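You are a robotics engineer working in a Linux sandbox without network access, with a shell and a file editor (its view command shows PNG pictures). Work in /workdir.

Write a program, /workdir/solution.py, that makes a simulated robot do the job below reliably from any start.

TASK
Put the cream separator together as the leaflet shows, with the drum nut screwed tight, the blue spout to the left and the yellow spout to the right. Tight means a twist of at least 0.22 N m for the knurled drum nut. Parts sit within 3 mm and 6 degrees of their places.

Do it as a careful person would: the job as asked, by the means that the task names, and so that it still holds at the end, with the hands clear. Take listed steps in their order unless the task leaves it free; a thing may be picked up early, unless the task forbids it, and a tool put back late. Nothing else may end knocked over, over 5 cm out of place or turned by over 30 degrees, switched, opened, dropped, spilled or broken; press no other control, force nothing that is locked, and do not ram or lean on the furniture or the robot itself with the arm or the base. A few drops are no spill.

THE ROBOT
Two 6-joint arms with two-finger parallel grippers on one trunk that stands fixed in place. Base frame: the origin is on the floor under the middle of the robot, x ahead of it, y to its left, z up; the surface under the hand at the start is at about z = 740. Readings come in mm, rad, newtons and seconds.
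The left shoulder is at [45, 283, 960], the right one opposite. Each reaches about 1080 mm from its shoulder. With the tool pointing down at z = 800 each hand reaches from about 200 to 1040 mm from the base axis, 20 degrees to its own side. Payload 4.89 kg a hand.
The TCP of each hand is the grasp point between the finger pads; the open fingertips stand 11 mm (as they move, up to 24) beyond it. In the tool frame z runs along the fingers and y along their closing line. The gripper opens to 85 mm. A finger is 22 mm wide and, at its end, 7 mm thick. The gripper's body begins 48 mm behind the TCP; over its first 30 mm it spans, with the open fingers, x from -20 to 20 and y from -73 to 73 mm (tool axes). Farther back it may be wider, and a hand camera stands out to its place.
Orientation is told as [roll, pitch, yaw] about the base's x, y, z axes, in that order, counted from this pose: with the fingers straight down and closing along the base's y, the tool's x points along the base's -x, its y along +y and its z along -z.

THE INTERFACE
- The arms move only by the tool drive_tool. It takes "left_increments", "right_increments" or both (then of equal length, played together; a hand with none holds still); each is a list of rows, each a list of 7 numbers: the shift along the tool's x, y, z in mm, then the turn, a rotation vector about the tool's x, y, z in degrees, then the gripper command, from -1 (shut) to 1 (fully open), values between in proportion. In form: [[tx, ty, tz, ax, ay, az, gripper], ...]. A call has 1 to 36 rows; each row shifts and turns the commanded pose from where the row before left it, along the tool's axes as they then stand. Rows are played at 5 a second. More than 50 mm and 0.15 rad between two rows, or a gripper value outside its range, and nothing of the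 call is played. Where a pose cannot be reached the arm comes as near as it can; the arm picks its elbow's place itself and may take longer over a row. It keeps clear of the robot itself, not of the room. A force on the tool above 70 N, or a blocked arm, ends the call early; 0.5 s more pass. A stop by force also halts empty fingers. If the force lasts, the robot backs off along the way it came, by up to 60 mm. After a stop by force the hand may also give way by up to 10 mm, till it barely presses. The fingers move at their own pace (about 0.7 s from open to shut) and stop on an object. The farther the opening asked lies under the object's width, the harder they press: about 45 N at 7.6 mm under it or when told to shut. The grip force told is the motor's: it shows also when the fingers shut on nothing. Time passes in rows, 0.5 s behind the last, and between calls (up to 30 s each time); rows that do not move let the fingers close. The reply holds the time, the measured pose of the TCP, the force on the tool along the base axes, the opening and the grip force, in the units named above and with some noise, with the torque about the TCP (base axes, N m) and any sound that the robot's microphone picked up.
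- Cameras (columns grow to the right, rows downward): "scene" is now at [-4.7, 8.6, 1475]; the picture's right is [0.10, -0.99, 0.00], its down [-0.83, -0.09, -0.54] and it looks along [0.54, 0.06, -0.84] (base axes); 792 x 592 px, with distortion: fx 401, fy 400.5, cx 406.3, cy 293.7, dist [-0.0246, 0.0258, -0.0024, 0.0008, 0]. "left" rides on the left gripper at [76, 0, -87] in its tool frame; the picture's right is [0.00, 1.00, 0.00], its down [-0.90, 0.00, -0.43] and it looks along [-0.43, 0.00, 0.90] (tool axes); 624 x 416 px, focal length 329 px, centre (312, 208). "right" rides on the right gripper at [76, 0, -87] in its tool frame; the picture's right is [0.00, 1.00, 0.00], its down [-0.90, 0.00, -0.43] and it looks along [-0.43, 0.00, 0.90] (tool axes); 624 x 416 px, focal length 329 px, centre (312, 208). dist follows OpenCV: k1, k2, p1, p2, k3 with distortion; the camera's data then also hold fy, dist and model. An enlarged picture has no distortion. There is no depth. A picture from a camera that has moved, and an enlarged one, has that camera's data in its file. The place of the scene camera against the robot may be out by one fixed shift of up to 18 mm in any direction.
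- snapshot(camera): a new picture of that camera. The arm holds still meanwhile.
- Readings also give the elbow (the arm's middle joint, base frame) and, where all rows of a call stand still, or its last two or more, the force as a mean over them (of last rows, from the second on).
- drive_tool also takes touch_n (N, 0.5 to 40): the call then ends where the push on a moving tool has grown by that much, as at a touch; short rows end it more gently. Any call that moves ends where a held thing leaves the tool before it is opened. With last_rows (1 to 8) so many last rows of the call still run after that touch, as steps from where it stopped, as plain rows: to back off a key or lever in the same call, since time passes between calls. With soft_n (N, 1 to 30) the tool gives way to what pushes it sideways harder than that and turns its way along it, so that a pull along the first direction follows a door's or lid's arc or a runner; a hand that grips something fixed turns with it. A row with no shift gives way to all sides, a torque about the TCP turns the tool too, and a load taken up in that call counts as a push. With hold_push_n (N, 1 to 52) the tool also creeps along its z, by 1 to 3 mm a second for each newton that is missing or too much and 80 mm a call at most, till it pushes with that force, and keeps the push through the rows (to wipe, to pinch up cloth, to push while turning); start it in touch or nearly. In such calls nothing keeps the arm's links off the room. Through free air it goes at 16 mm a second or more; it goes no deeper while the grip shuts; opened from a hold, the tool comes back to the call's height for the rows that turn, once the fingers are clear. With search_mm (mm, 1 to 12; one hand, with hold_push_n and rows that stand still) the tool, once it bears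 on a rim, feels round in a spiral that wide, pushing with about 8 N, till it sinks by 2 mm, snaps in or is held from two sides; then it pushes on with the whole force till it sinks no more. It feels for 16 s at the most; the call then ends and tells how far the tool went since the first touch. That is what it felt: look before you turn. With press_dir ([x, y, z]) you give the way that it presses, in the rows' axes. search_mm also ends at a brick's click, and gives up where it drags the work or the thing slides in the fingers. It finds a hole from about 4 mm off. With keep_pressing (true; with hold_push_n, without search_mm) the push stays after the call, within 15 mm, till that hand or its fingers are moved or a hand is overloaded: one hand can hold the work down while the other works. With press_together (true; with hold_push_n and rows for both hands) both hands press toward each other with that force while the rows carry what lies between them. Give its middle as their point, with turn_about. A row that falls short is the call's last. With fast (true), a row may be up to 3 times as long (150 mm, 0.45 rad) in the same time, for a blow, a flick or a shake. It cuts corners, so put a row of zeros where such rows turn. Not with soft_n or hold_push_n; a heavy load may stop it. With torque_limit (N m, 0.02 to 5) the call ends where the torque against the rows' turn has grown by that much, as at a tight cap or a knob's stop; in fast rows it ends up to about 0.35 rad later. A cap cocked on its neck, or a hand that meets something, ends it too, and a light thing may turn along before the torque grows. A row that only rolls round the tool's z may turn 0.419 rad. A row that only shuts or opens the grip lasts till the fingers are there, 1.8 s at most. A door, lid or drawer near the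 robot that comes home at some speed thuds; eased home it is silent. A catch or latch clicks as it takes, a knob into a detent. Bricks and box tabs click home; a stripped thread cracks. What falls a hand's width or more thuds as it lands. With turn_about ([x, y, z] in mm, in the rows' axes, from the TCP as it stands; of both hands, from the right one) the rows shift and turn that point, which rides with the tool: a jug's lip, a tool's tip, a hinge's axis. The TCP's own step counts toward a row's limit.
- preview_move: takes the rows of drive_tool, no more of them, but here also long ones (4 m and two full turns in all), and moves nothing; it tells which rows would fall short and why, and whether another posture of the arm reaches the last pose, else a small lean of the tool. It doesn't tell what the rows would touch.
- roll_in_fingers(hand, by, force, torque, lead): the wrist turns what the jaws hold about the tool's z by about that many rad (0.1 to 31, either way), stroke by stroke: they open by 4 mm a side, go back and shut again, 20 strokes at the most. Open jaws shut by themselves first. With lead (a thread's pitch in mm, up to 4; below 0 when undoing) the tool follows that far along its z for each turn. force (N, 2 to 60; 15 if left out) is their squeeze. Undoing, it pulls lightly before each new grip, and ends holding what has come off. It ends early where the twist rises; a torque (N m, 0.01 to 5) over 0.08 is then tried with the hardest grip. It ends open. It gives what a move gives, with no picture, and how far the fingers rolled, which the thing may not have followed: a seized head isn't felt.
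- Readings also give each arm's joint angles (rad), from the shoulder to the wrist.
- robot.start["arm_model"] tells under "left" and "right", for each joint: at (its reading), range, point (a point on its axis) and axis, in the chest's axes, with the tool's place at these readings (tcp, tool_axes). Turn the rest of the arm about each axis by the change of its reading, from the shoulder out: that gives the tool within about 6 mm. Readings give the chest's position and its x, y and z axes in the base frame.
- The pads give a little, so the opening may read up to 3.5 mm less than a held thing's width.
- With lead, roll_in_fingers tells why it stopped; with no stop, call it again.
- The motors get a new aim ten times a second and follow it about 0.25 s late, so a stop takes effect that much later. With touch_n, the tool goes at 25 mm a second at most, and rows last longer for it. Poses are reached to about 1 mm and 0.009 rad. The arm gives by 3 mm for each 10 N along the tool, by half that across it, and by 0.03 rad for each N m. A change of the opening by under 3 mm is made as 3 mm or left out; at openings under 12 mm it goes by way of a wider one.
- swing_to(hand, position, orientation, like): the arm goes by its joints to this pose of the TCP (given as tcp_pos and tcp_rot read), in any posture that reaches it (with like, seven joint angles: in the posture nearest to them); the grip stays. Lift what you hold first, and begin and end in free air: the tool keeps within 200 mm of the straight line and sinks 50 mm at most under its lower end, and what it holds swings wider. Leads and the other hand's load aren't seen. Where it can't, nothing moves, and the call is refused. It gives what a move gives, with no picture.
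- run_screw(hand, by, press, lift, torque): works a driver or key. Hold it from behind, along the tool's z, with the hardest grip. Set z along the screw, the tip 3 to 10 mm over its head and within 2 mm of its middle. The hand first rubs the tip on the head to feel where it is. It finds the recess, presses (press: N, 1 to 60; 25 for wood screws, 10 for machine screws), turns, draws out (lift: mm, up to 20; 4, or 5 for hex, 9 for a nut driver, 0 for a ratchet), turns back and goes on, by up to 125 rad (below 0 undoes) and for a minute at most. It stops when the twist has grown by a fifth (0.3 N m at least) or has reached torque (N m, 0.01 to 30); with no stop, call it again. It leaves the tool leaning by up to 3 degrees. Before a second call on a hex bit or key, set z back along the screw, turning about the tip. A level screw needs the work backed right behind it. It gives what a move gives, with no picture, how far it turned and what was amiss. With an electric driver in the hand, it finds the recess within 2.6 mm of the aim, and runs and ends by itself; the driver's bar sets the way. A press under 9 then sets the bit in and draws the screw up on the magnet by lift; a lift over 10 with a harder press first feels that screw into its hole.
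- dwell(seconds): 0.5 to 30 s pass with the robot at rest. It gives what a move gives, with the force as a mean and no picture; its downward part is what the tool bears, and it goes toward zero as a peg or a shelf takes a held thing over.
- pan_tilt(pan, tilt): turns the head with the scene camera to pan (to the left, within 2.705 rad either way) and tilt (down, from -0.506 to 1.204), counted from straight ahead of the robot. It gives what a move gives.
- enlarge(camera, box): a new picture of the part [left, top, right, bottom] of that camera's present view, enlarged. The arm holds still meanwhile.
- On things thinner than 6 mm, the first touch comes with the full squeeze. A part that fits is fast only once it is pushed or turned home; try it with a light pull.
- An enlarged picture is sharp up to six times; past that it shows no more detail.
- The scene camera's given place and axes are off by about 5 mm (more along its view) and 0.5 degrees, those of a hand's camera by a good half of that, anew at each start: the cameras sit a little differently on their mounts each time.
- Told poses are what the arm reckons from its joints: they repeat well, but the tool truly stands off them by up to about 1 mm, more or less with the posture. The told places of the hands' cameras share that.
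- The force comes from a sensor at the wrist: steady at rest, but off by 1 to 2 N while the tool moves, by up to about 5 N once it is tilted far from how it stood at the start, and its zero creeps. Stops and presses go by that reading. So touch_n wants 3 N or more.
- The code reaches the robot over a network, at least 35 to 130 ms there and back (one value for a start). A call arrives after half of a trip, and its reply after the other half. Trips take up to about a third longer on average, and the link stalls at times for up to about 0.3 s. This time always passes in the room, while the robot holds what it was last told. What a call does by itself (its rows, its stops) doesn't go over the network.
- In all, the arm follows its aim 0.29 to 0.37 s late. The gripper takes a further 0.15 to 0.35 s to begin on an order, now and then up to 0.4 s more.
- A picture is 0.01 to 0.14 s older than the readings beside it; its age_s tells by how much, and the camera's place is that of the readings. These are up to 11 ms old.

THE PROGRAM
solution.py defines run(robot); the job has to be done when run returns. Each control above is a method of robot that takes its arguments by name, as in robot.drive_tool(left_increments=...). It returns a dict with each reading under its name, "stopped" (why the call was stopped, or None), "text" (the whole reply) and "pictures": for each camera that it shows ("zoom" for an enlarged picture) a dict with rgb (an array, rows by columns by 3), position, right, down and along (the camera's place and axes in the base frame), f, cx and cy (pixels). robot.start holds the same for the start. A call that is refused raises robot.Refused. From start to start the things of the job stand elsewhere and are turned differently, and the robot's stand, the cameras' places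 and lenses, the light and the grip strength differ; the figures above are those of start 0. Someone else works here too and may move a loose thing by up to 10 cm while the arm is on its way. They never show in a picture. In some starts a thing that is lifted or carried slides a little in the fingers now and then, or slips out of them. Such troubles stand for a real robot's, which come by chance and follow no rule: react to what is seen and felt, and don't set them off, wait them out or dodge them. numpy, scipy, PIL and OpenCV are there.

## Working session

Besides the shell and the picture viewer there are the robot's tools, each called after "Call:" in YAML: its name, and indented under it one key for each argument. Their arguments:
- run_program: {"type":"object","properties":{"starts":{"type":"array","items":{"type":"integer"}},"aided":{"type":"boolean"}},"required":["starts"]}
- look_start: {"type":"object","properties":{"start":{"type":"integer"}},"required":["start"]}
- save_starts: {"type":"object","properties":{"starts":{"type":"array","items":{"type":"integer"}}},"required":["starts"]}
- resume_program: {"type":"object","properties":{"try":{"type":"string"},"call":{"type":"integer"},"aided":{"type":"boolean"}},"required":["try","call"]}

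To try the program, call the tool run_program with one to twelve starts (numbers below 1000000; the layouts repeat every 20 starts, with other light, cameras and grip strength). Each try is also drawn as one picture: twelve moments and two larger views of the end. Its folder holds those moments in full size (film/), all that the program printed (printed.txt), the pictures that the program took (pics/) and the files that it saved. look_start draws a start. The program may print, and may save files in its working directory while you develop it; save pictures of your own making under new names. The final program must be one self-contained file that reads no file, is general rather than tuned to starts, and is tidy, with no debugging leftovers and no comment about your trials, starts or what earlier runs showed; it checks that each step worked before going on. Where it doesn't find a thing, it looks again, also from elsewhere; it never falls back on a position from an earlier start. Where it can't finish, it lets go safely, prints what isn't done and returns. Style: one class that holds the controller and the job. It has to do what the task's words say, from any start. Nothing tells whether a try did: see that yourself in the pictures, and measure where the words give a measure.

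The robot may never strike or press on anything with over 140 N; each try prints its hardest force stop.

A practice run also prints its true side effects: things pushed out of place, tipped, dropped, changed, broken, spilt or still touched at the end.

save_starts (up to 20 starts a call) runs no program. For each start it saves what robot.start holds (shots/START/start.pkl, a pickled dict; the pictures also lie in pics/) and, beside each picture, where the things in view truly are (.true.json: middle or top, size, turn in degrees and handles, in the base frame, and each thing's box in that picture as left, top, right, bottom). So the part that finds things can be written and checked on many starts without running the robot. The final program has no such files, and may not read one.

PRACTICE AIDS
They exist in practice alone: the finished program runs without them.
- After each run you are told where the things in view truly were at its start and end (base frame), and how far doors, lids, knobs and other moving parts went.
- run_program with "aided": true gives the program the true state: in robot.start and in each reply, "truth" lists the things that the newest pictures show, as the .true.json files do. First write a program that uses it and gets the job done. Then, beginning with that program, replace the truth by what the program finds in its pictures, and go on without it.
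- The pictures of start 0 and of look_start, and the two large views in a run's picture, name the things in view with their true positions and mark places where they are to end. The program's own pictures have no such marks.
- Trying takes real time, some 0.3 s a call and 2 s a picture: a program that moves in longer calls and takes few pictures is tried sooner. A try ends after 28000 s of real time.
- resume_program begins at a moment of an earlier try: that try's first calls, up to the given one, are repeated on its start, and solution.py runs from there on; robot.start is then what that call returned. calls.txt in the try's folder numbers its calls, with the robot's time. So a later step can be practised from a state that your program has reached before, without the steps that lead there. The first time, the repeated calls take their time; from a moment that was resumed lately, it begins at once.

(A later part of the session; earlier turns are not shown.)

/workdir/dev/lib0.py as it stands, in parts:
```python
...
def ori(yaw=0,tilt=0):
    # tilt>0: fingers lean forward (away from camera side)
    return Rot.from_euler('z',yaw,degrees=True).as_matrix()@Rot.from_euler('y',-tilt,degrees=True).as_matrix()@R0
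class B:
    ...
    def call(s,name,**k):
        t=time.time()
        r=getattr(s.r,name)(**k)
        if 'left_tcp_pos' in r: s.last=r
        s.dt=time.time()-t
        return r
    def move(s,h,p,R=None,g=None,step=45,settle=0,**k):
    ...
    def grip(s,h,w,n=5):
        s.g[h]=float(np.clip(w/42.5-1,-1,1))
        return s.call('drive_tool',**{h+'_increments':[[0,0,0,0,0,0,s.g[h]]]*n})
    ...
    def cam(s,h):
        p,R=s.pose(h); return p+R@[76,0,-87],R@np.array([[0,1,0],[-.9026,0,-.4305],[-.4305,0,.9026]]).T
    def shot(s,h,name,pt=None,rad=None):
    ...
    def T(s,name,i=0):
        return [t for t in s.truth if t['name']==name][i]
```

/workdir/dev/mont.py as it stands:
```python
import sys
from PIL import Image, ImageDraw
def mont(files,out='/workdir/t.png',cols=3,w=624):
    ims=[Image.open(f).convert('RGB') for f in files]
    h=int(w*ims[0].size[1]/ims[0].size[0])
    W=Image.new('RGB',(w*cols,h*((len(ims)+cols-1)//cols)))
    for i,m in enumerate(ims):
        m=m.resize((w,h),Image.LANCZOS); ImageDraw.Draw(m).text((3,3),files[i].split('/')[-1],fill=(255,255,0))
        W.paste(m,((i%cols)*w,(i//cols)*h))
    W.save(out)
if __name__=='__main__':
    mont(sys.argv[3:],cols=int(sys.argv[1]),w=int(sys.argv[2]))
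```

View /workdir/t.png

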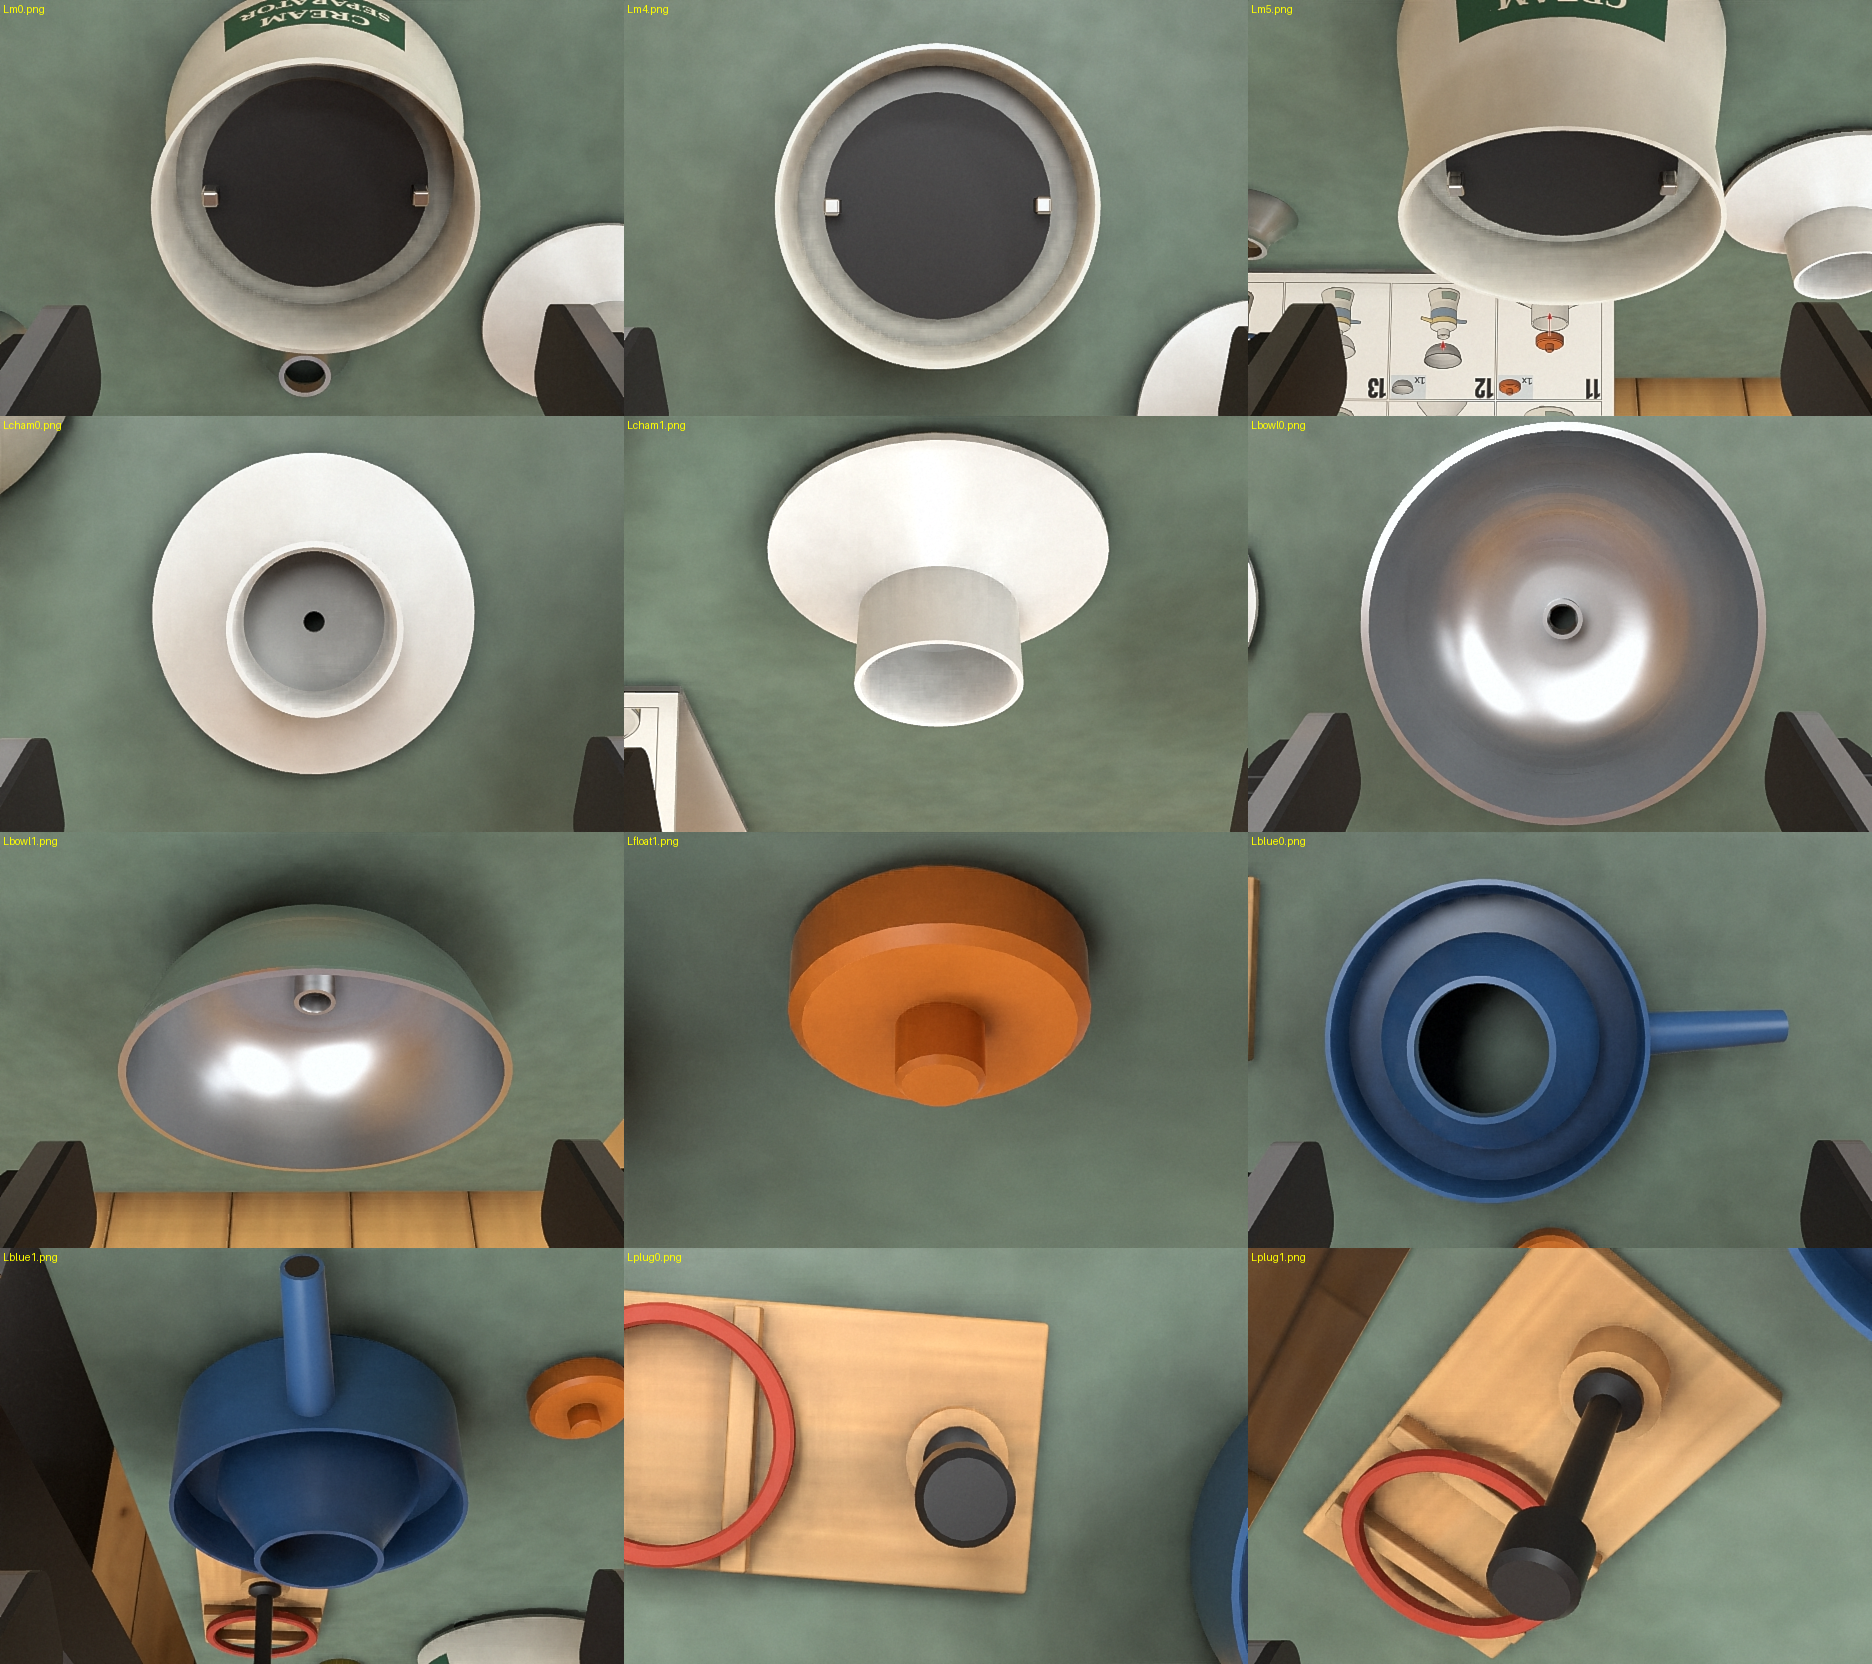

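```bash
cd /workdir/runs/003_start0; python3 ../../dev/mont.py 3 624 Rbase?.png Rdisc?.png Rhood?.png Rpart1.png Ryel?.png Lnut?.png Lseal1.png
```

```text
(no output)
```

View /workdir/t.png

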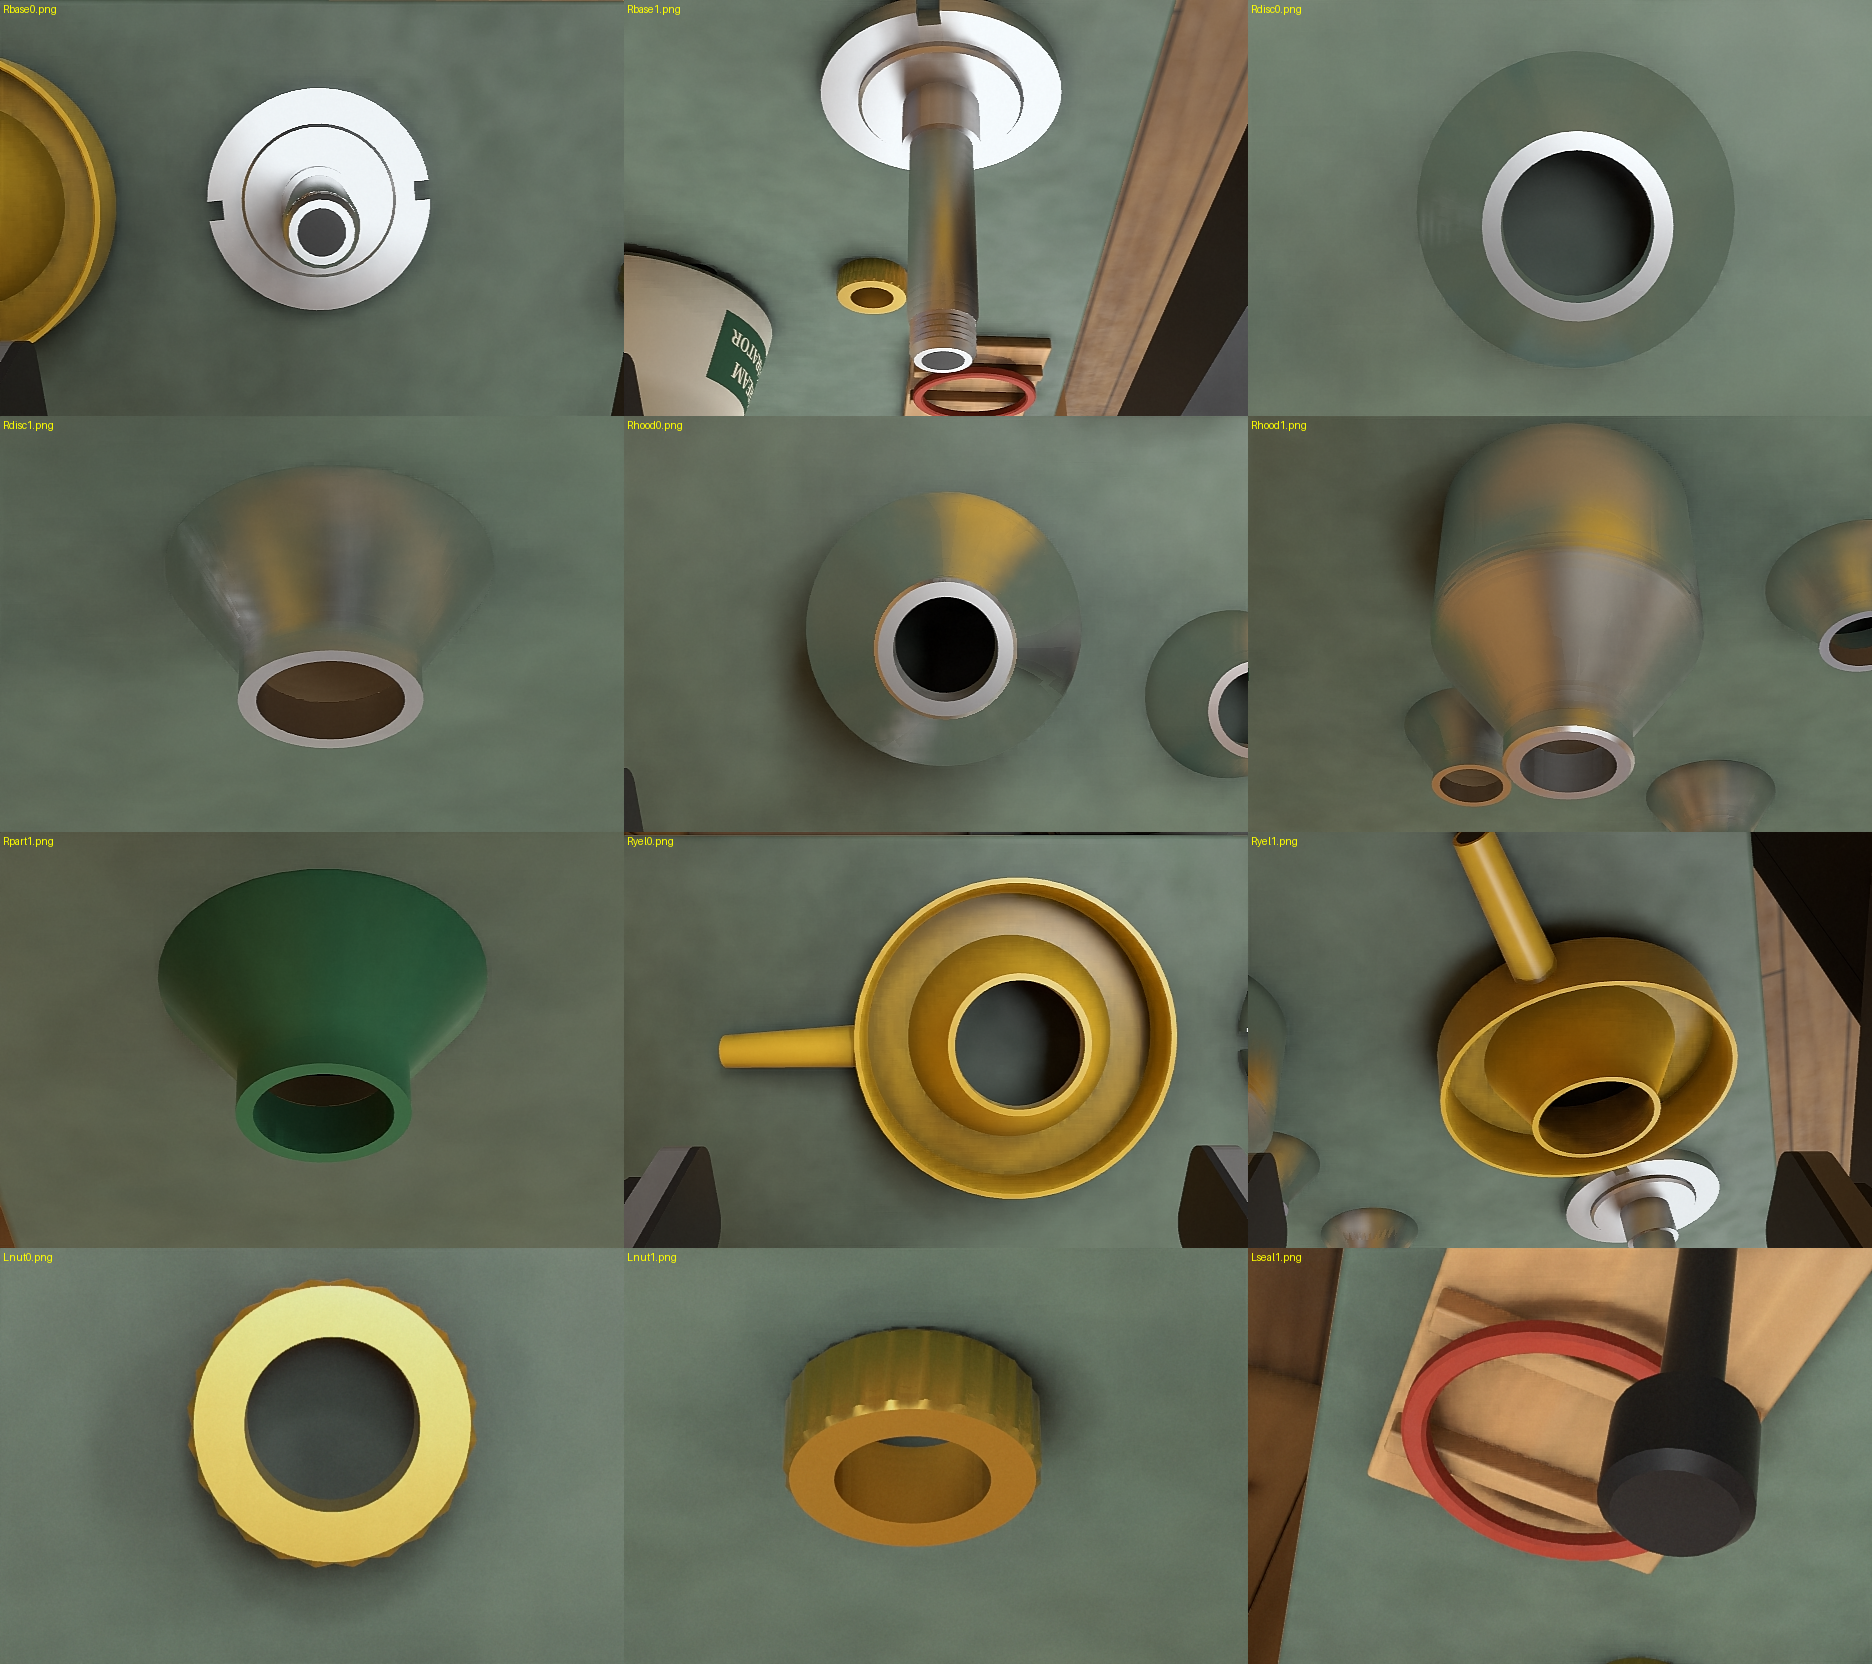

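```bash
cd /workdir; cat > dev/geo.py <<'E'
import numpy as np, pickle, cv2
from scipy.ndimage import map_coordinates, gaussian_filter1d
from scipy.optimize import least_squares
from scipy.spatial.transform import Rotation as Rot
def load(f): return pickle.load(open(f,'rb'))
class Cam:
    def __init__(s,p,cal=None):
        s.p=p; s.img=p['rgb'].astype(np.float32); s.f=p['f']; s.c=np.array([p['cx'],p['cy']])
        s.o0=np.array(p['position'],float); M=np.array([p['right'],p['down'],p['along']],float).T
        u,_,vt=np.linalg.svd(M); s.M0=u@vt; s.set(np.zeros(6) if cal is None else cal)
    def set(s,cal):
        s.o=s.o0+s.M0@cal[:3]; s.M=s.M0@Rot.from_rotvec(cal[3:6]*1e-3).as_matrix()
    def proj(s,P):
        q=(np.asarray(P)-s.o)@s.M; return q[...,:2]/q[...,2:]*s.f+s.c
    def plane(s,uv,z):
        d=np.concatenate([(uv-s.c)/s.f,np.ones(uv.shape[:-1]+(1,))],-1)@s.M.T
        return s.o+d*((z-s.o[2])/d[...,2:])
    def samp(s,uv):
        uv=(uv-0.5).astype(np.float32)
        return cv2.remap(s.img,uv[...,0],uv[...,1],cv2.INTER_LINEAR,borderMode=cv2.BORDER_CONSTANT,borderValue=(np.nan,)*3)
def edges(cam,c,r,w,n=120,pol=0):
    a=np.arange(n)*2*np.pi/n; t=np.linspace(-w,w,41)
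    P=np.array(c)+np.stack([np.cos(a),np.sin(a),0*a],-1)[:,None]*(r+t)[None,:,None]
    uv=cam.proj(P); v=cam.samp(uv)
    g=gaussian_filter1d(v,1.5,axis=1,order=1,mode='nearest')
    e=np.linalg.norm(g,axis=2) if pol==0 else pol*g.mean(2)
    ok=np.isfinite(e).all(1); e=np.nan_to_num(e)
    k=e[:,1:-1].argmax(1)+1; i=np.arange(n)
    d=(e[i,k-1]-e[i,k+1])/(2*(e[i,k-1]-2*e[i,k]+e[i,k+1])-1e-9); ok&=(abs(d)<1)&(e[i,k]>.3)
    pts=uv[i,k]+d[:,None]*(uv[i,k+1]-uv[i,k-1])/2
    return pts[ok]
def calib(pics,c0):
    cams=[Cam(p) for p in pics]
    x=np.r_[np.zeros(6),c0,64,47,806]
    for w in (8,5,3,1.5,1.2):
        E=[(edges(c,x[6:9],x[9],w,pol=-1),edges(c,[x[6],x[7],x[11]],x[10],w*1.3,pol=1)) for c in cams]
        def res(x,split=False):
            o=[]
            for c,(e1,e2) in zip(cams,E):
                c.set(x[:6])
                o.append(np.linalg.norm(c.plane(e1,x[8])[:,:2]-x[6:8],axis=1)-x[9])
                o.append(np.linalg.norm(c.plane(e2,x[11])[:,:2]-x[6:8],axis=1)-x[10])
            return o if split else np.concatenate(o+[x[:6]*.05])
        x=least_squares(res,x,loss='cauchy',f_scale=w/5).x; res(x)
    print(np.round(x,2),[round(float(np.median(abs(r))),2) for r in res(x,True)])
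    return x
E
cat > dev/t1.py <<'E'
from geo import *
D='/workdir/runs/003_start0/'
xl=calib([load(D+f'Lm{i}.pkl') for i in range(7)],[470,100,844])
xr=calib([load(D+f'Rm{i}.pkl') for i in range(6)],[470,100,844])
pickle.dump({'left':xl[:6],'right':xr[:6]},open('/workdir/dev/cal0.pkl','wb'))
p=load(D+'Lm1.pkl'); print({k:v for k,v in p.items() if k not in('rgb','truth')})
for n in ['Lm0','Lm1','Lm2','Lm5','Rm0','Rm1']:
    p=load(D+n+'.pkl'); t,R=p['tcp']; c=Cam(p); print(np.round(R.T@(c.o0-t),2),np.round(R.T@c.M0[:,2],4),np.round(R.T@c.M0[:,0],4))
E
cd dev; python3 t1.py
```

```text
[-9.5000e-01  1.7500e+00  2.1000e-01  4.8000e-01  4.4000e-01  2.7800e+00
  4.6960e+02  1.0044e+02  8.4319e+02  6.3720e+01  4.8690e+01  8.1310e+02] [0.07, 0.14, 0.17, 0.21, 0.1, 0.16, 0.09, 0.19, 0.1, 0.09, 0.17, 0.26, 0.17, 0.19]
[-4.0100e+00  6.1000e-01  2.5800e+00  1.6000e+00  5.0900e+00 -2.8100e+00
  4.7183e+02  1.0045e+02  8.4385e+02  6.3720e+01  4.8740e+01  8.1365e+02] [0.08, 0.11, 0.05, 0.14, 0.1, 0.13, 0.07, 0.13, 0.08, 0.09, 0.13, 0.15]
{'position': array([ 431.2,  206.6, 1063.3]), 'right': array([ 0.9387,  0.3449, -0.0018]), 'down': array([ 0.3115, -0.8455,  0.4337]), 'along': array([ 0.148 , -0.4076, -0.901 ]), 'f': 632.9, 'cx': 313.0, 'cy': 209.9, 'age_s': 0.024, 'tcp': (array([457.8, 134. , 977.6]), array([[-3.43642997e-01,  9.39100227e-01, -5.03620890e-04],
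       [ 9.39091844e-01,  3.43637546e-01, -4.44367093e-03],
       [-3.99998933e-03, -1.99998267e-03, -9.99990000e-01]])), 'hand': 'left'}
[ 76.8   0.2 -85.8] [-4.303e-01  8.000e-04  9.027e-01] [ 1.6e-03  1.0e+00 -1.0e-04]
[ 76.98  -0.2  -86.01] [-4.301e-01  7.000e-04  9.028e-01] [ 1.3e-03  1.0e+00 -2.0e-04]
[ 76.06   0.66 -85.88] [-4.307e-01  4.000e-04  9.025e-01] [ 7.e-04  1.e+00 -1.e-04]
[ 77.07   0.33 -85.76] [-0.4312  0.0013  0.9023] [ 4.0e-04  1.0e+00 -1.3e-03]
[ 75.13   0.1  -86.05] [-0.4295  0.0015  0.9031] [ 0.001   1.     -0.0012]
[ 75.81  -0.63 -85.91] [-4.303e-01  3.000e-04  9.027e-01] [8.e-04 1.e+00 1.e-04]
```

```bash
cd /workdir/dev; cat > t2.py <<'E'
from geo import *
from scipy.ndimage import maximum_filter
from scipy.optimize import minimize
np.set_printoptions(suppress=True)
D='/workdir/runs/003_start0/'
cal=pickle.load(open('cal0.pkl','rb'))
def cam(n): p=load(D+n+'.pkl'); return Cam(p,cal[p['hand']])
def fitc(c,xy,z,r,ws=(4,2,1,.7),pol=0):
    x=np.array([*xy,r],float)
    for w in ws:
        e=edges(c,[x[0],x[1],z],x[2],w,pol=pol); P=c.plane(e,z)[:,:2]
        x=least_squares(lambda x:np.linalg.norm(P-x[:2],axis=1)-x[2],x,loss='cauchy',f_scale=w/6).x
    return x
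def energy(c,xy,rs,zs):
    a=np.arange(90)*2*np.pi/90; out=[]
    for z in zs:
        P=np.array([*xy,z])+np.stack([np.cos(a),np.sin(a),0*a],-1)[:,None]*rs[None,:,None]
        v=c.samp(c.proj(P)); g=np.linalg.norm(gaussian_filter1d(v,1.,axis=1,order=1,mode='nearest'),axis=2)
        out.append(np.nan_to_num(np.minimum(g,3)**.7).mean(0))
    return np.array(out)
def prof(names,xy,ztop,rtop,rmax,pol=0,k=12,ws=(4,2,1,.7)):
    cs=[cam(n) for n in names]; fs=[fitc(c,xy,ztop,rtop,pol=pol,ws=ws) for c in cs]
    print(names,np.round(fs,2).tolist())
    rs=np.arange(2,rmax,.15); zs=np.arange(738,ztop+14,.3)
    E=[energy(c,f[:2],rs,zs) for c,f in zip(cs,fs)]
    S=np.prod(E,0); pk=np.argwhere((S==maximum_filter(S,(9,7))))
    pk=sorted(pk,key=lambda p:-S[p[0],p[1]])[:k]
    print('   ',[(round(float(rs[j]),1),round(float(zs[i]-740),1),round(float(S[i,j]),1)) for i,j in pk])
if __name__=='__main__':
  prof(['Lm4','Lm0','Lm5'],[470,100],844,63.7,82,-1)
  prof(['Rbase0','Rbase1'],[296,-92],859,9,50,-1,16)
  prof(['Rdisc0','Rdisc1'],[457,-133],767,16,34,-1)
  prof(['Rpart0','Rpart1'],[517,-473],770,16,35,-1)
  prof(['Rhood0','Rhood1'],[444,-322],832,12.5,42,1)
  prof(['Lnut0','Lnut1'],[335,55],752,17,22,-1)
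  prof(['Lblue0','Lblue1'],[310,399],814,26,68,0)
  prof(['Ryel0','Ryel1'],[301,-242],786,25,68,0)
  prof(['Lcham0','Lcham1'],[584,266],802,29,68,0)
  prof(['Lfloat0','Lfloat1'],[427,423],764,5.5,26,0,ws=(1.5,1,.7))
  prof(['Lbowl0','Lbowl1'],[596,506],822,91,95,-1)
  prof(['Lseal0','Lseal1'],[273,176],762,39,43,0)
E
python3 t2.py
```

```text
['Lm4', 'Lm0', 'Lm5'] [[469.65, 100.43, 63.63], [469.14, 100.39, 63.46], [468.31, 100.64, 63.24]]
    [(63.3, 103.9, 9.6), (60.9, 103.6, 8.1), (48.5, 74.2, 6.9), (60.6, 70.0, 4.5), (59.3, 109.9, 4.0), (69.8, 60.1, 3.7), (59.7, 75.4, 3.4), (68.1, 58.0, 3.4), (68.3, 65.2, 3.3), (68.7, 62.2, 3.3), (48.3, 77.8, 3.3), (71.7, 63.1, 3.0)]
['Rbase0', 'Rbase1'] [[296.7, -92.19, 9.33], [296.3, -93.39, 9.33]]
    [(6.9, 118.9, 4.7), (9.2, 118.9, 4.7), (9.3, 118.9, 4.7), (9.5, 118.9, 4.7), (6.8, 119.2, 4.7), (6.9, 119.2, 4.7), (7.1, 119.2, 4.7), (9.5, 119.2, 4.7), (11.4, 116.5, 3.9), (46.8, 8.5, 3.8), (11.0, 110.2, 3.8), (10.5, 119.8, 3.8), (11.1, 106.3, 3.7), (6.9, 113.2, 3.5), (11.3, 113.8, 3.5), (32.1, 10.9, 3.4)]
['Rdisc0', 'Rdisc1'] [[458.31, -133.24, 15.42], [457.74, -132.57, 15.39]]
    [(12.2, 27.1, 4.7), (12.3, 27.1, 4.7), (15.3, 27.1, 4.7), (29.0, 0.4, 3.0), (15.6, 24.7, 2.8), (12.2, 19.6, 2.7), (12.5, 25.0, 2.3), (15.2, 29.2, 2.1), (15.5, 21.4, 1.8), (13.4, 18.7, 1.6), (15.3, 17.5, 1.5), (8.4, 22.0, 1.5)]
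['Rpart0', 'Rpart1'] [[517.64, -473.97, 15.41], [515.22, -473.97, 13.65]]
    [(12.2, 31.3, 4.5), (15.3, 31.3, 4.3), (30.5, 1.9, 3.7), (15.3, 28.9, 2.5), (12.3, 28.9, 2.4), (12.2, 21.1, 2.4), (12.2, 33.4, 2.3), (15.0, 33.7, 1.9), (2.3, 21.4, 1.5), (2.3, 39.7, 1.4), (11.0, 30.1, 1.4), (17.3, 17.2, 1.3)]
['Rhood0', 'Rhood1'] [[445.48, -322.76, 12.34], [444.96, -322.47, 12.35]]
    [(12.2, 91.9, 4.7), (12.3, 91.9, 4.7), (12.5, 91.9, 4.7), (12.3, 92.2, 4.7), (16.8, 91.3, 4.6), (15.8, 92.2, 4.6), (16.8, 85.6, 3.0), (12.2, 80.2, 3.0), (17.0, 88.6, 3.0), (38.6, 51.1, 3.0), (12.0, 94.6, 2.9), (12.6, 87.4, 2.7)]
['Lnut0', 'Lnut1'] [[330.69, 57.22, 18.03], [330.87, 55.83, 18.09]]
    [(11.4, 11.8, 4.7), (11.3, 12.1, 4.7), (11.4, 12.1, 4.7), (11.6, 12.1, 4.7), (18.0, 12.1, 4.7), (18.2, 12.1, 4.7), (19.5, -0.8, 3.1), (10.1, 13.0, 3.0), (10.1, 10.6, 3.0), (18.9, 7.0, 2.9), (11.1, 16.6, 2.8), (18.9, 3.7, 2.8)]
['Lblue0', 'Lblue1'] [[311.15, 400.16, 24.19], [311.39, 402.13, 24.09]]
    [(24.0, 73.9, 4.7), (24.2, 73.9, 4.7), (23.9, 74.2, 4.7), (24.0, 74.2, 4.7), (26.7, 74.2, 4.6), (63.3, 52.3, 4.3), (61.4, 52.3, 4.1), (44.4, 39.4, 2.2), (59.6, 57.4, 2.2), (43.8, 43.3, 2.1), (60.5, 31.3, 2.0), (61.7, 56.2, 2.0)]
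['Ryel0', 'Ryel1'] [[298.96, -242.6, 24.26], [298.85, -242.01, 25.44]]
    [(61.8, 30.7, 4.7), (63.6, 30.7, 4.7), (63.8, 30.7, 4.7), (61.7, 31.0, 4.7), (61.8, 31.0, 4.7), (63.6, 31.0, 4.7), (63.8, 31.0, 4.7), (63.9, 31.0, 4.7), (63.5, 31.3, 4.7), (63.6, 31.3, 4.7), (63.8, 31.3, 4.7), (24.3, 44.5, 4.7)]
['Lcham0', 'Lcham1'] [[585.34, 265.69, 27.09], [583.47, 266.23, 27.75]]
    [(26.7, 61.0, 3.7), (27.6, 62.2, 3.4), (28.5, 61.3, 3.2), (25.4, 60.1, 3.1), (29.0, 31.6, 2.9), (64.7, 6.7, 2.9), (64.1, 8.5, 2.9), (28.4, 31.0, 2.8), (24.8, 58.3, 2.7), (27.0, 29.5, 2.6), (23.7, 64.3, 2.5), (24.0, 62.5, 2.5)]
['Lfloat0', 'Lfloat1'] [[426.19, 423.78, 5.42], [426.41, 424.84, 5.44]]
    [(21.9, 12.4, 4.5), (19.8, 14.2, 4.5), (5.6, 24.1, 4.5), (6.5, 22.9, 4.5), (6.6, 14.2, 3.7), (21.9, 0.4, 3.1), (6.6, 18.4, 3.0), (6.5, 20.2, 2.9), (22.8, 3.1, 2.9), (20.1, 10.6, 2.7), (21.5, 15.7, 2.6), (7.5, 4.6, 2.2)]
['Lbowl0', 'Lbowl1'] [[596.27, 506.47, 91.29], [594.4, 506.71, 91.12]]
    [(8.6, 26.5, 4.7), (91.1, 82.0, 4.7), (91.2, 82.0, 4.7), (87.5, 82.0, 4.7), (10.7, 26.5, 4.5), (7.5, 29.2, 3.7), (11.3, 22.9, 3.6), (6.9, 12.4, 3.5), (11.3, 21.1, 3.4), (8.4, 18.7, 3.3), (8.4, 21.1, 3.3), (8.1, 13.9, 3.2)]
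['Lseal0', 'Lseal1'] [[272.48, 176.48, 38.48], [272.8, 178.67, 38.53]]
    [(38.4, 22.3, 3.8), (32.7, 22.0, 3.8), (37.4, 22.9, 3.7), (32.9, 17.8, 3.2), (38.7, 16.6, 3.1), (33.9, 12.4, 3.1), (39.0, 18.4, 3.1), (33.8, 16.6, 3.0), (30.8, 19.3, 2.9), (32.7, 15.4, 2.9), (39.9, 11.8, 2.8), (34.5, 3.7, 2.7)]
```

```bash
cd /workdir
cat > dev/e2.py <<'E'
def run(robot):
    b=B(robot); h='right'
    def P(tag,r): print(tag,r['clock'],r[h+'_tcp_pos'],r[h+'_tcp_rot'],'F',r[h+'_wrist_force'],r[h+'_moment'],'w',r[h+'_width'],r[h+'_finger_force'],r['stopped'])
    b.move('left',[450,400,1080],ori())
    T=np.array([296.5,-92.5,930]); R=ori(6)
    P('mv',b.move(h,T,R))
    for i in range(2): P('dw',b.call('dwell',seconds=.5))
    r=b.call('snapshot',camera=h); print(list(r.keys()),r['text'])
    for i in range(3): P('cor',b.move(h,T,R))
    for i in range(2): P('zero',b.call('drive_tool',right_increments=[[0,0,0,0,0,0,1]]))
    for i in range(4): P('x.3',b.call('drive_tool',right_increments=[[0.3,0,0,0,0,0,1]]))
    for i in range(3): P('rz.2',b.call('drive_tool',right_increments=[[0,0,0,0,0,0.2,1]]))
    P('cor',b.move(h,T,R))
    for w in (85,45,31):
        P('grip',b.grip(h,w))
        b.move(h,[296.5,-92.5,825],R)
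        r=b.move(h,[296.5,-92.5,780],R,step=5,touch_n=5); P('palm',r)
        b.shot(h,f'palm{w}')
    P('g',b.grip(h,85))
    b.move(h,[296.5,-92.5,860],R)
    P('g',b.grip(h,40))
    P('g',b.grip(h,0)); print(b.last['text'])
    P('lift',b.move(h,[296.5,-92.5,1000],R))
    P('dw',b.call('dwell',seconds=.5))
    b.shot(h,'inhand')
    b.move(h,[470.5,100.3,1000],ori(0)); b.shot(h,'over')
    b.move('left',[470,330,900],ori(-90,50)); b.shot('left','side')
    b.move(h,[470.5,100.3,950],ori(0)); b.shot(h,'over2')
    r=b.move(h,[470.5,100.3,928],ori(0),step=2,touch_n=5); P('set',r); print(r['text'])
    b.shot(h,'over3')
    P('g',b.grip(h,85))
    b.move(h,[470.5,100.3,1000],ori(0)); b.shot(h,'after')
    b.shot('left','side2')
    b.move(h,[470.5,100.3,1000],ori(0)); b.grip(h,31); b.move('left',[470,330,950],ori(-90,70)); b.move(h,[470.5,100.3,1000],ori(90)); b.shot('left','grip31')
    b.grip(h,5); b.shot('left','grip5');b.grip(h,75); b.shot('left','grip75'); b.move(h,[470.5,100.3,1000],ori(0)); b.shot('left','grip75b')
E
sed -i 's/for w in (85,45,31):/for w in (85,45,31):\n        b.move(h,[296.5,-92.5,830],R)/' dev/e2.py
cat dev/lib0.py dev/e2.py > solution.py
```

```text
(no output)
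```

Call:
run_program:
  starts: [0]
  aided: true

```text
start 0: the program ran to its end; ended at 79 s after 63 calls; force stops 0; side effects: none; picture: runs/004_start0/film.png
truly, at the start (base frame, mm): separator motor middle [470.0, 100.0, 792.0], turned -90.0 degrees; drum base middle [295.0, -92.0, 799.0], turned -84.0 degrees; rubber seal middle [273.0, 176.0, 759.0], turned -95.0 degrees; cone disc middle [456.0, -133.0, 753.0], turned -81.0 degrees; cone disc middle [608.0, -107.0, 753.0], turned 73.0 degrees; cone disc middle [472.0, -225.0, 753.0], turned -77.0 degrees; cone disc middle [559.0, -359.0, 753.0], turned -50.0 degrees; cone disc middle [611.0, 94.0, 753.0], turned 35.0 degrees; cone disc middle [612.0, -256.0, 753.0], turned 150.0 degrees; parting disc middle [516.0, -473.0, 755.0], turned -49.0 degrees; drum hood middle [443.0, -322.0, 786.0], turned -89.0 degrees; skim milk spout middle [310.0, 429.0, 777.0], turned 93.0 degrees; cream spout middle [299.0, -271.0, 763.0], turned -87.0 degrees; float chamber middle [584.0, 266.0, 771.0], turned -5.0 degrees; float middle [427.0, 423.0, 752.0], turned -173.0 degrees; milk bowl middle [596.0, 506.0, 781.0], turned 113.0 degrees
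truly, at the end (base frame, mm): separator motor middle [470.0, 100.0, 792.0], turned -90.0 degrees; drum base middle [470.0, 100.0, 873.0], turned -90.0 degrees; rubber seal middle [273.0, 176.0, 759.0], turned -95.0 degrees; cone disc middle [456.0, -133.0, 753.0], turned -81.0 degrees; cone disc middle [608.0, -107.0, 753.0], turned 73.0 degrees; cone disc middle [472.0, -225.0, 753.0], turned -77.0 degrees; cone disc middle [559.0, -359.0, 753.0], turned -50.0 degrees; cone disc middle [611.0, 94.0, 753.0], turned 35.0 degrees; cone disc middle [612.0, -256.0, 753.0], turned 150.0 degrees; parting disc middle [516.0, -473.0, 755.0], turned -49.0 degrees; drum hood middle [443.0, -322.0, 786.0], turned -89.0 degrees; skim milk spout middle [310.0, 429.0, 777.0], turned 93.0 degrees; cream spout middle [299.0, -271.0, 763.0], turned -87.0 degrees; float chamber middle [584.0, 266.0, 771.0], turned -5.0 degrees; float middle [427.0, 423.0, 752.0], turned -173.0 degrees; milk bowl middle [596.0, 506.0, 781.0], turned 113.0 degrees
ot: [0.0, 0.0, 0.0]
left_wrist_force: [-0.3, 0.0, -0.2]
left_mean force: [-0.22, -0.1, -0.35]
left_moment: [0.01, -0.04, -0.01]
left_width: 85.2
left_finger_force: 0.1
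left_joint angles: [-0.298, -0.291, 0.0, 1.979, 1.688, 1.571, -0.298]
left_elbow: [-55.2, 377.0, 1367.0]
right_tcp_pos: [296.1, -92.3, 859.9]
right_tcp_rot: [-0.002, 0.0, 0.105]
right_wrist_force: [-0.2, 0.3, -1.1]
right_mean force: [-0.16, 0.27, -1.01]
right_moment: [0.02, 0.01, -0.01]
right_width: 24.0
right_finger_force: 44.6
right_joint angles: [0.609, 0.024, 0.0, 2.353, 2.375, 1.573, 0.504]
right_elbow: [64.1, -407.9, 1385.0]
right joints allow a turn about the tool's z of: [2.443, -3.491]
chest position: [-0.1, -0.1, 960.1]
chest axes: [[1.0, 0.0, 0.0], [0.0, 1.0, 0.0], [0.0, 0.0, 1.0]]
head pan, tilt: [0.105, 0.995]
lift 46.3 [296.5, -92.7, 1000.1] [-0.002, 0.002, 0.105] F [0.0, 0.0, -3.3] [-0.01, 0.0, 0.01] w 24.0 44.7 None
dw 47.4 [296.7, -92.5, 1000.2] [-0.002, 0.0, 0.105] F [0.0, -0.2, -3.6] [0.03, -0.01, 0.01] w 24.0 45.1 None
STOP stopped in row 10 (right hand): the force on the tool changed by as much as was asked; the commanded pose now lies on the row's line, as far along as the tool got
set 57.3 [470.7, 100.5, 934.2] [0.0, 0.0, 0.005] F [0.3, 0.3, -2.5] [-0.07, 0.01, 0.03] w 24.0 44.9 stopped in row 10 (right hand): the force on the tool changed by as much as was asked; the commanded pose now lies on the row's line, as far along as the tool got
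clock: 57.3
left_tcp_pos: [469.6, 329.5, 900.1]
left_tcp_rot: [0.005, -0.876, -1.571]
left_wrist_force: [0.5, 0.5, -1.6]
left_moment: [-0.21, 0.09, -0.06]
left_width: 85.2
left_finger_force: 0.1
left_joint angles: [-0.555, 0.08, 0.0, 2.271, 1.791, 0.857, -2.337]
left_elbow: [92.0, 432.1, 1384.0]
right_tcp_pos: [470.7, 100.5, 934.2]
right_tcp_rot: [0.0, 0.0, 0.005]
right_wrist_force: [0.3, 0.3, -2.5]
right_moment: [-0.07, 0.01, 0.03]
right_width: 24.0
right_finger_force: 44.9
right_joint angles: [0.7, 0.471, 0.0, 1.527, 1.997, 1.571, 0.693]
right_elbow: [202.9, -290.9, 1339.0]
right joints allow a turn about the tool's z of: [2.269, -3.665]
chest position: [0.0, -0.1, 960.1]
chest axes: [[1.0, 0.0, -0.0001], [0.0, 1.0, 0.0], [0.0001, 0.0, 1.0]]
head pan, tilt: [0.105, 0.995]
stopped in row 10 (right hand): the force on the tool changed by as much as was asked; the commanded pose now lies on the row's line, as far along as the tool got
g 60.2 [470.8, 100.6, 934.4] [0.0, 0.0, 0.005] F [0.1, 0.2, -0.1] [-0.05, 0.01, 0.04] w 84.8 0.0 None
```

```bash
cd /workdir/runs/004_start0; grep -v "^left_\|^right_\|^chest\|^head\|joints allow\|^STOP" printed.txt | cut -c1-170 | head -32;  python3 ../../dev/mont.py 3 624 palm31.png inhand.png over.png side.png over3.png after.png grip31.png grip75.png grip75b.png
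```

```text
mv 4.3 [296.0, -92.6, 930.1] [-0.002, -0.005, 0.105] F [0.3, -0.6, 0.0] [0.11, 0.03, 0.01] w 85.2 0.0 None
dw 5.3 [296.4, -92.6, 929.8] [0.002, -0.003, 0.104] F [0.2, -0.9, -0.1] [0.12, 0.02, 0.0] w 85.2 0.0 None
dw 6.4 [296.4, -92.6, 929.8] [0.002, -0.003, 0.104] F [0.5, -0.7, 0.1] [0.09, 0.06, 0.0] w 85.2 0.1 None
['stopped', 'text', 'taken', 'truth', 'pictures'] taken
cor 7.4 [296.4, -92.6, 929.8] [0.002, -0.003, 0.104] F [0.4, -0.8, 0.1] [0.12, 0.05, 0.0] w 85.2 0.0 None
cor 8.3 [296.3, -92.6, 930.8] [0.002, 0.005, 0.105] F [0.4, -0.7, -0.4] [0.08, 0.04, 0.0] w 85.2 0.1 None
cor 9.3 [297.2, -91.6, 929.8] [-0.005, 0.0, 0.105] F [0.2, -0.2, 0.3] [0.02, 0.02, 0.02] w 85.2 0.0 None
zero 10.2 [297.2, -91.4, 929.8] [-0.005, 0.0, 0.105] F [0.0, -0.3, 0.3] [0.02, -0.01, 0.02] w 85.2 0.1 None
zero 11.1 [297.2, -91.4, 929.8] [-0.005, 0.0, 0.105] F [0.2, -0.3, 0.0] [0.02, 0.02, 0.01] w 85.2 0.1 None
x.3 12.1 [297.2, -91.4, 929.8] [-0.005, 0.0, 0.105] F [0.1, -0.5, 0.2] [0.06, 0.0, 0.02] w 85.2 0.0 None
x.3 13.0 [296.0, -91.8, 929.8] [-0.005, 0.0, 0.105] F [0.0, -0.6, 0.0] [0.07, 0.01, 0.01] w 85.2 0.1 None
x.3 13.9 [296.1, -91.7, 929.8] [-0.005, 0.0, 0.105] F [0.2, -0.5, -0.1] [0.06, 0.04, 0.01] w 85.2 0.1 None
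x.3 14.9 [296.1, -91.7, 929.8] [-0.005, 0.0, 0.105] F [0.1, -0.8, 0.1] [0.11, 0.0, 0.01] w 85.2 0.0 None
rz.2 15.8 [296.1, -91.7, 929.8] [-0.005, 0.0, 0.105] F [-0.1, -0.7, 0.1] [0.1, -0.02, 0.0] w 85.2 0.0 None
rz.2 16.9 [296.1, -91.8, 929.8] [-0.005, 0.0, 0.096] F [0.0, -0.6, -0.3] [0.07, 0.0, 0.01] w 85.2 0.0 None
rz.2 17.8 [296.1, -91.8, 929.8] [-0.005, 0.0, 0.096] F [-0.1, -0.5, 0.1] [0.05, 0.0, 0.0] w 85.2 0.1 None
cor 18.7 [296.2, -92.8, 929.7] [-0.005, 0.0, 0.105] F [0.2, -0.4, -0.1] [0.06, 0.04, 0.0] w 85.2 0.0 None
grip 21.8 [295.8, -92.1, 830.4] [0.004, 0.0, 0.105] F [0.4, -0.4, 0.3] [0.03, 0.06, 0.02] w 85.2 0.0 None
palm 24.4 [296.9, -93.0, 811.3] [0.004, 0.0, 0.105] F [-0.4, 0.2, 0.7] [-0.01, -0.08, 0.02] w 85.2 0.0 stopped in row 5 (right hand): the force on the tool changed by as 
grip 27.8 [296.7, -92.3, 829.9] [-0.005, 0.0, 0.105] F [0.0, 0.0, -0.7] [0.01, 0.0, -0.01] w 45.2 0.0 None
palm 30.4 [296.6, -92.6, 811.4] [0.004, 0.0, 0.104] F [-0.4, -0.7, 0.9] [0.1, -0.05, 0.03] w 45.2 0.1 stopped in row 5 (right hand): the force on the tool changed by as m
grip 33.7 [296.1, -92.7, 829.7] [-0.005, 0.0, 0.105] F [0.4, 0.3, -0.5] [-0.04, 0.05, -0.01] w 31.2 0.1 None
palm 36.3 [296.3, -92.4, 811.4] [0.002, 0.0, 0.105] F [0.5, 0.0, 0.4] [0.01, 0.05, 0.01] w 31.2 0.0 stopped in row 5 (right hand): the force on the tool changed by as muc
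g 39.0 [296.3, -92.4, 811.4] [0.002, 0.0, 0.105] F [0.1, -0.2, 0.0] [0.03, 0.01, 0.01] w 84.8 0.1 None
g 42.5 [296.2, -92.4, 859.9] [-0.002, 0.0, 0.105] F [0.0, -0.2, -1.2] [0.03, 0.01, -0.01] w 40.5 0.0 None
g 44.8 [296.1, -92.3, 859.9] [-0.002, 0.0, 0.105] F [-0.2, 0.3, -1.1] [0.02, 0.01, -0.01] w 24.0 44.6 None
clock: 44.8
lift 46.3 [296.5, -92.7, 1000.1] [-0.002, 0.002, 0.105] F [0.0, 0.0, -3.3] [-0.01, 0.0, 0.01] w 24.0 44.7 None
dw 47.4 [296.7, -92.5, 1000.2] [-0.002, 0.0, 0.105] F [0.0, -0.2, -3.6] [0.03, -0.01, 0.01] w 24.0 45.1 None
set 57.3 [470.7, 100.5, 934.2] [0.0, 0.0, 0.005] F [0.3, 0.3, -2.5] [-0.07, 0.01, 0.03] w 24.0 44.9 stopped in row 10 (right hand): the force on the tool changed by as mu
clock: 57.3
stopped in row 10 (right hand): the force on the tool changed by as much as was asked; the commanded pose now lies on the row's line, as far along as the tool got
```

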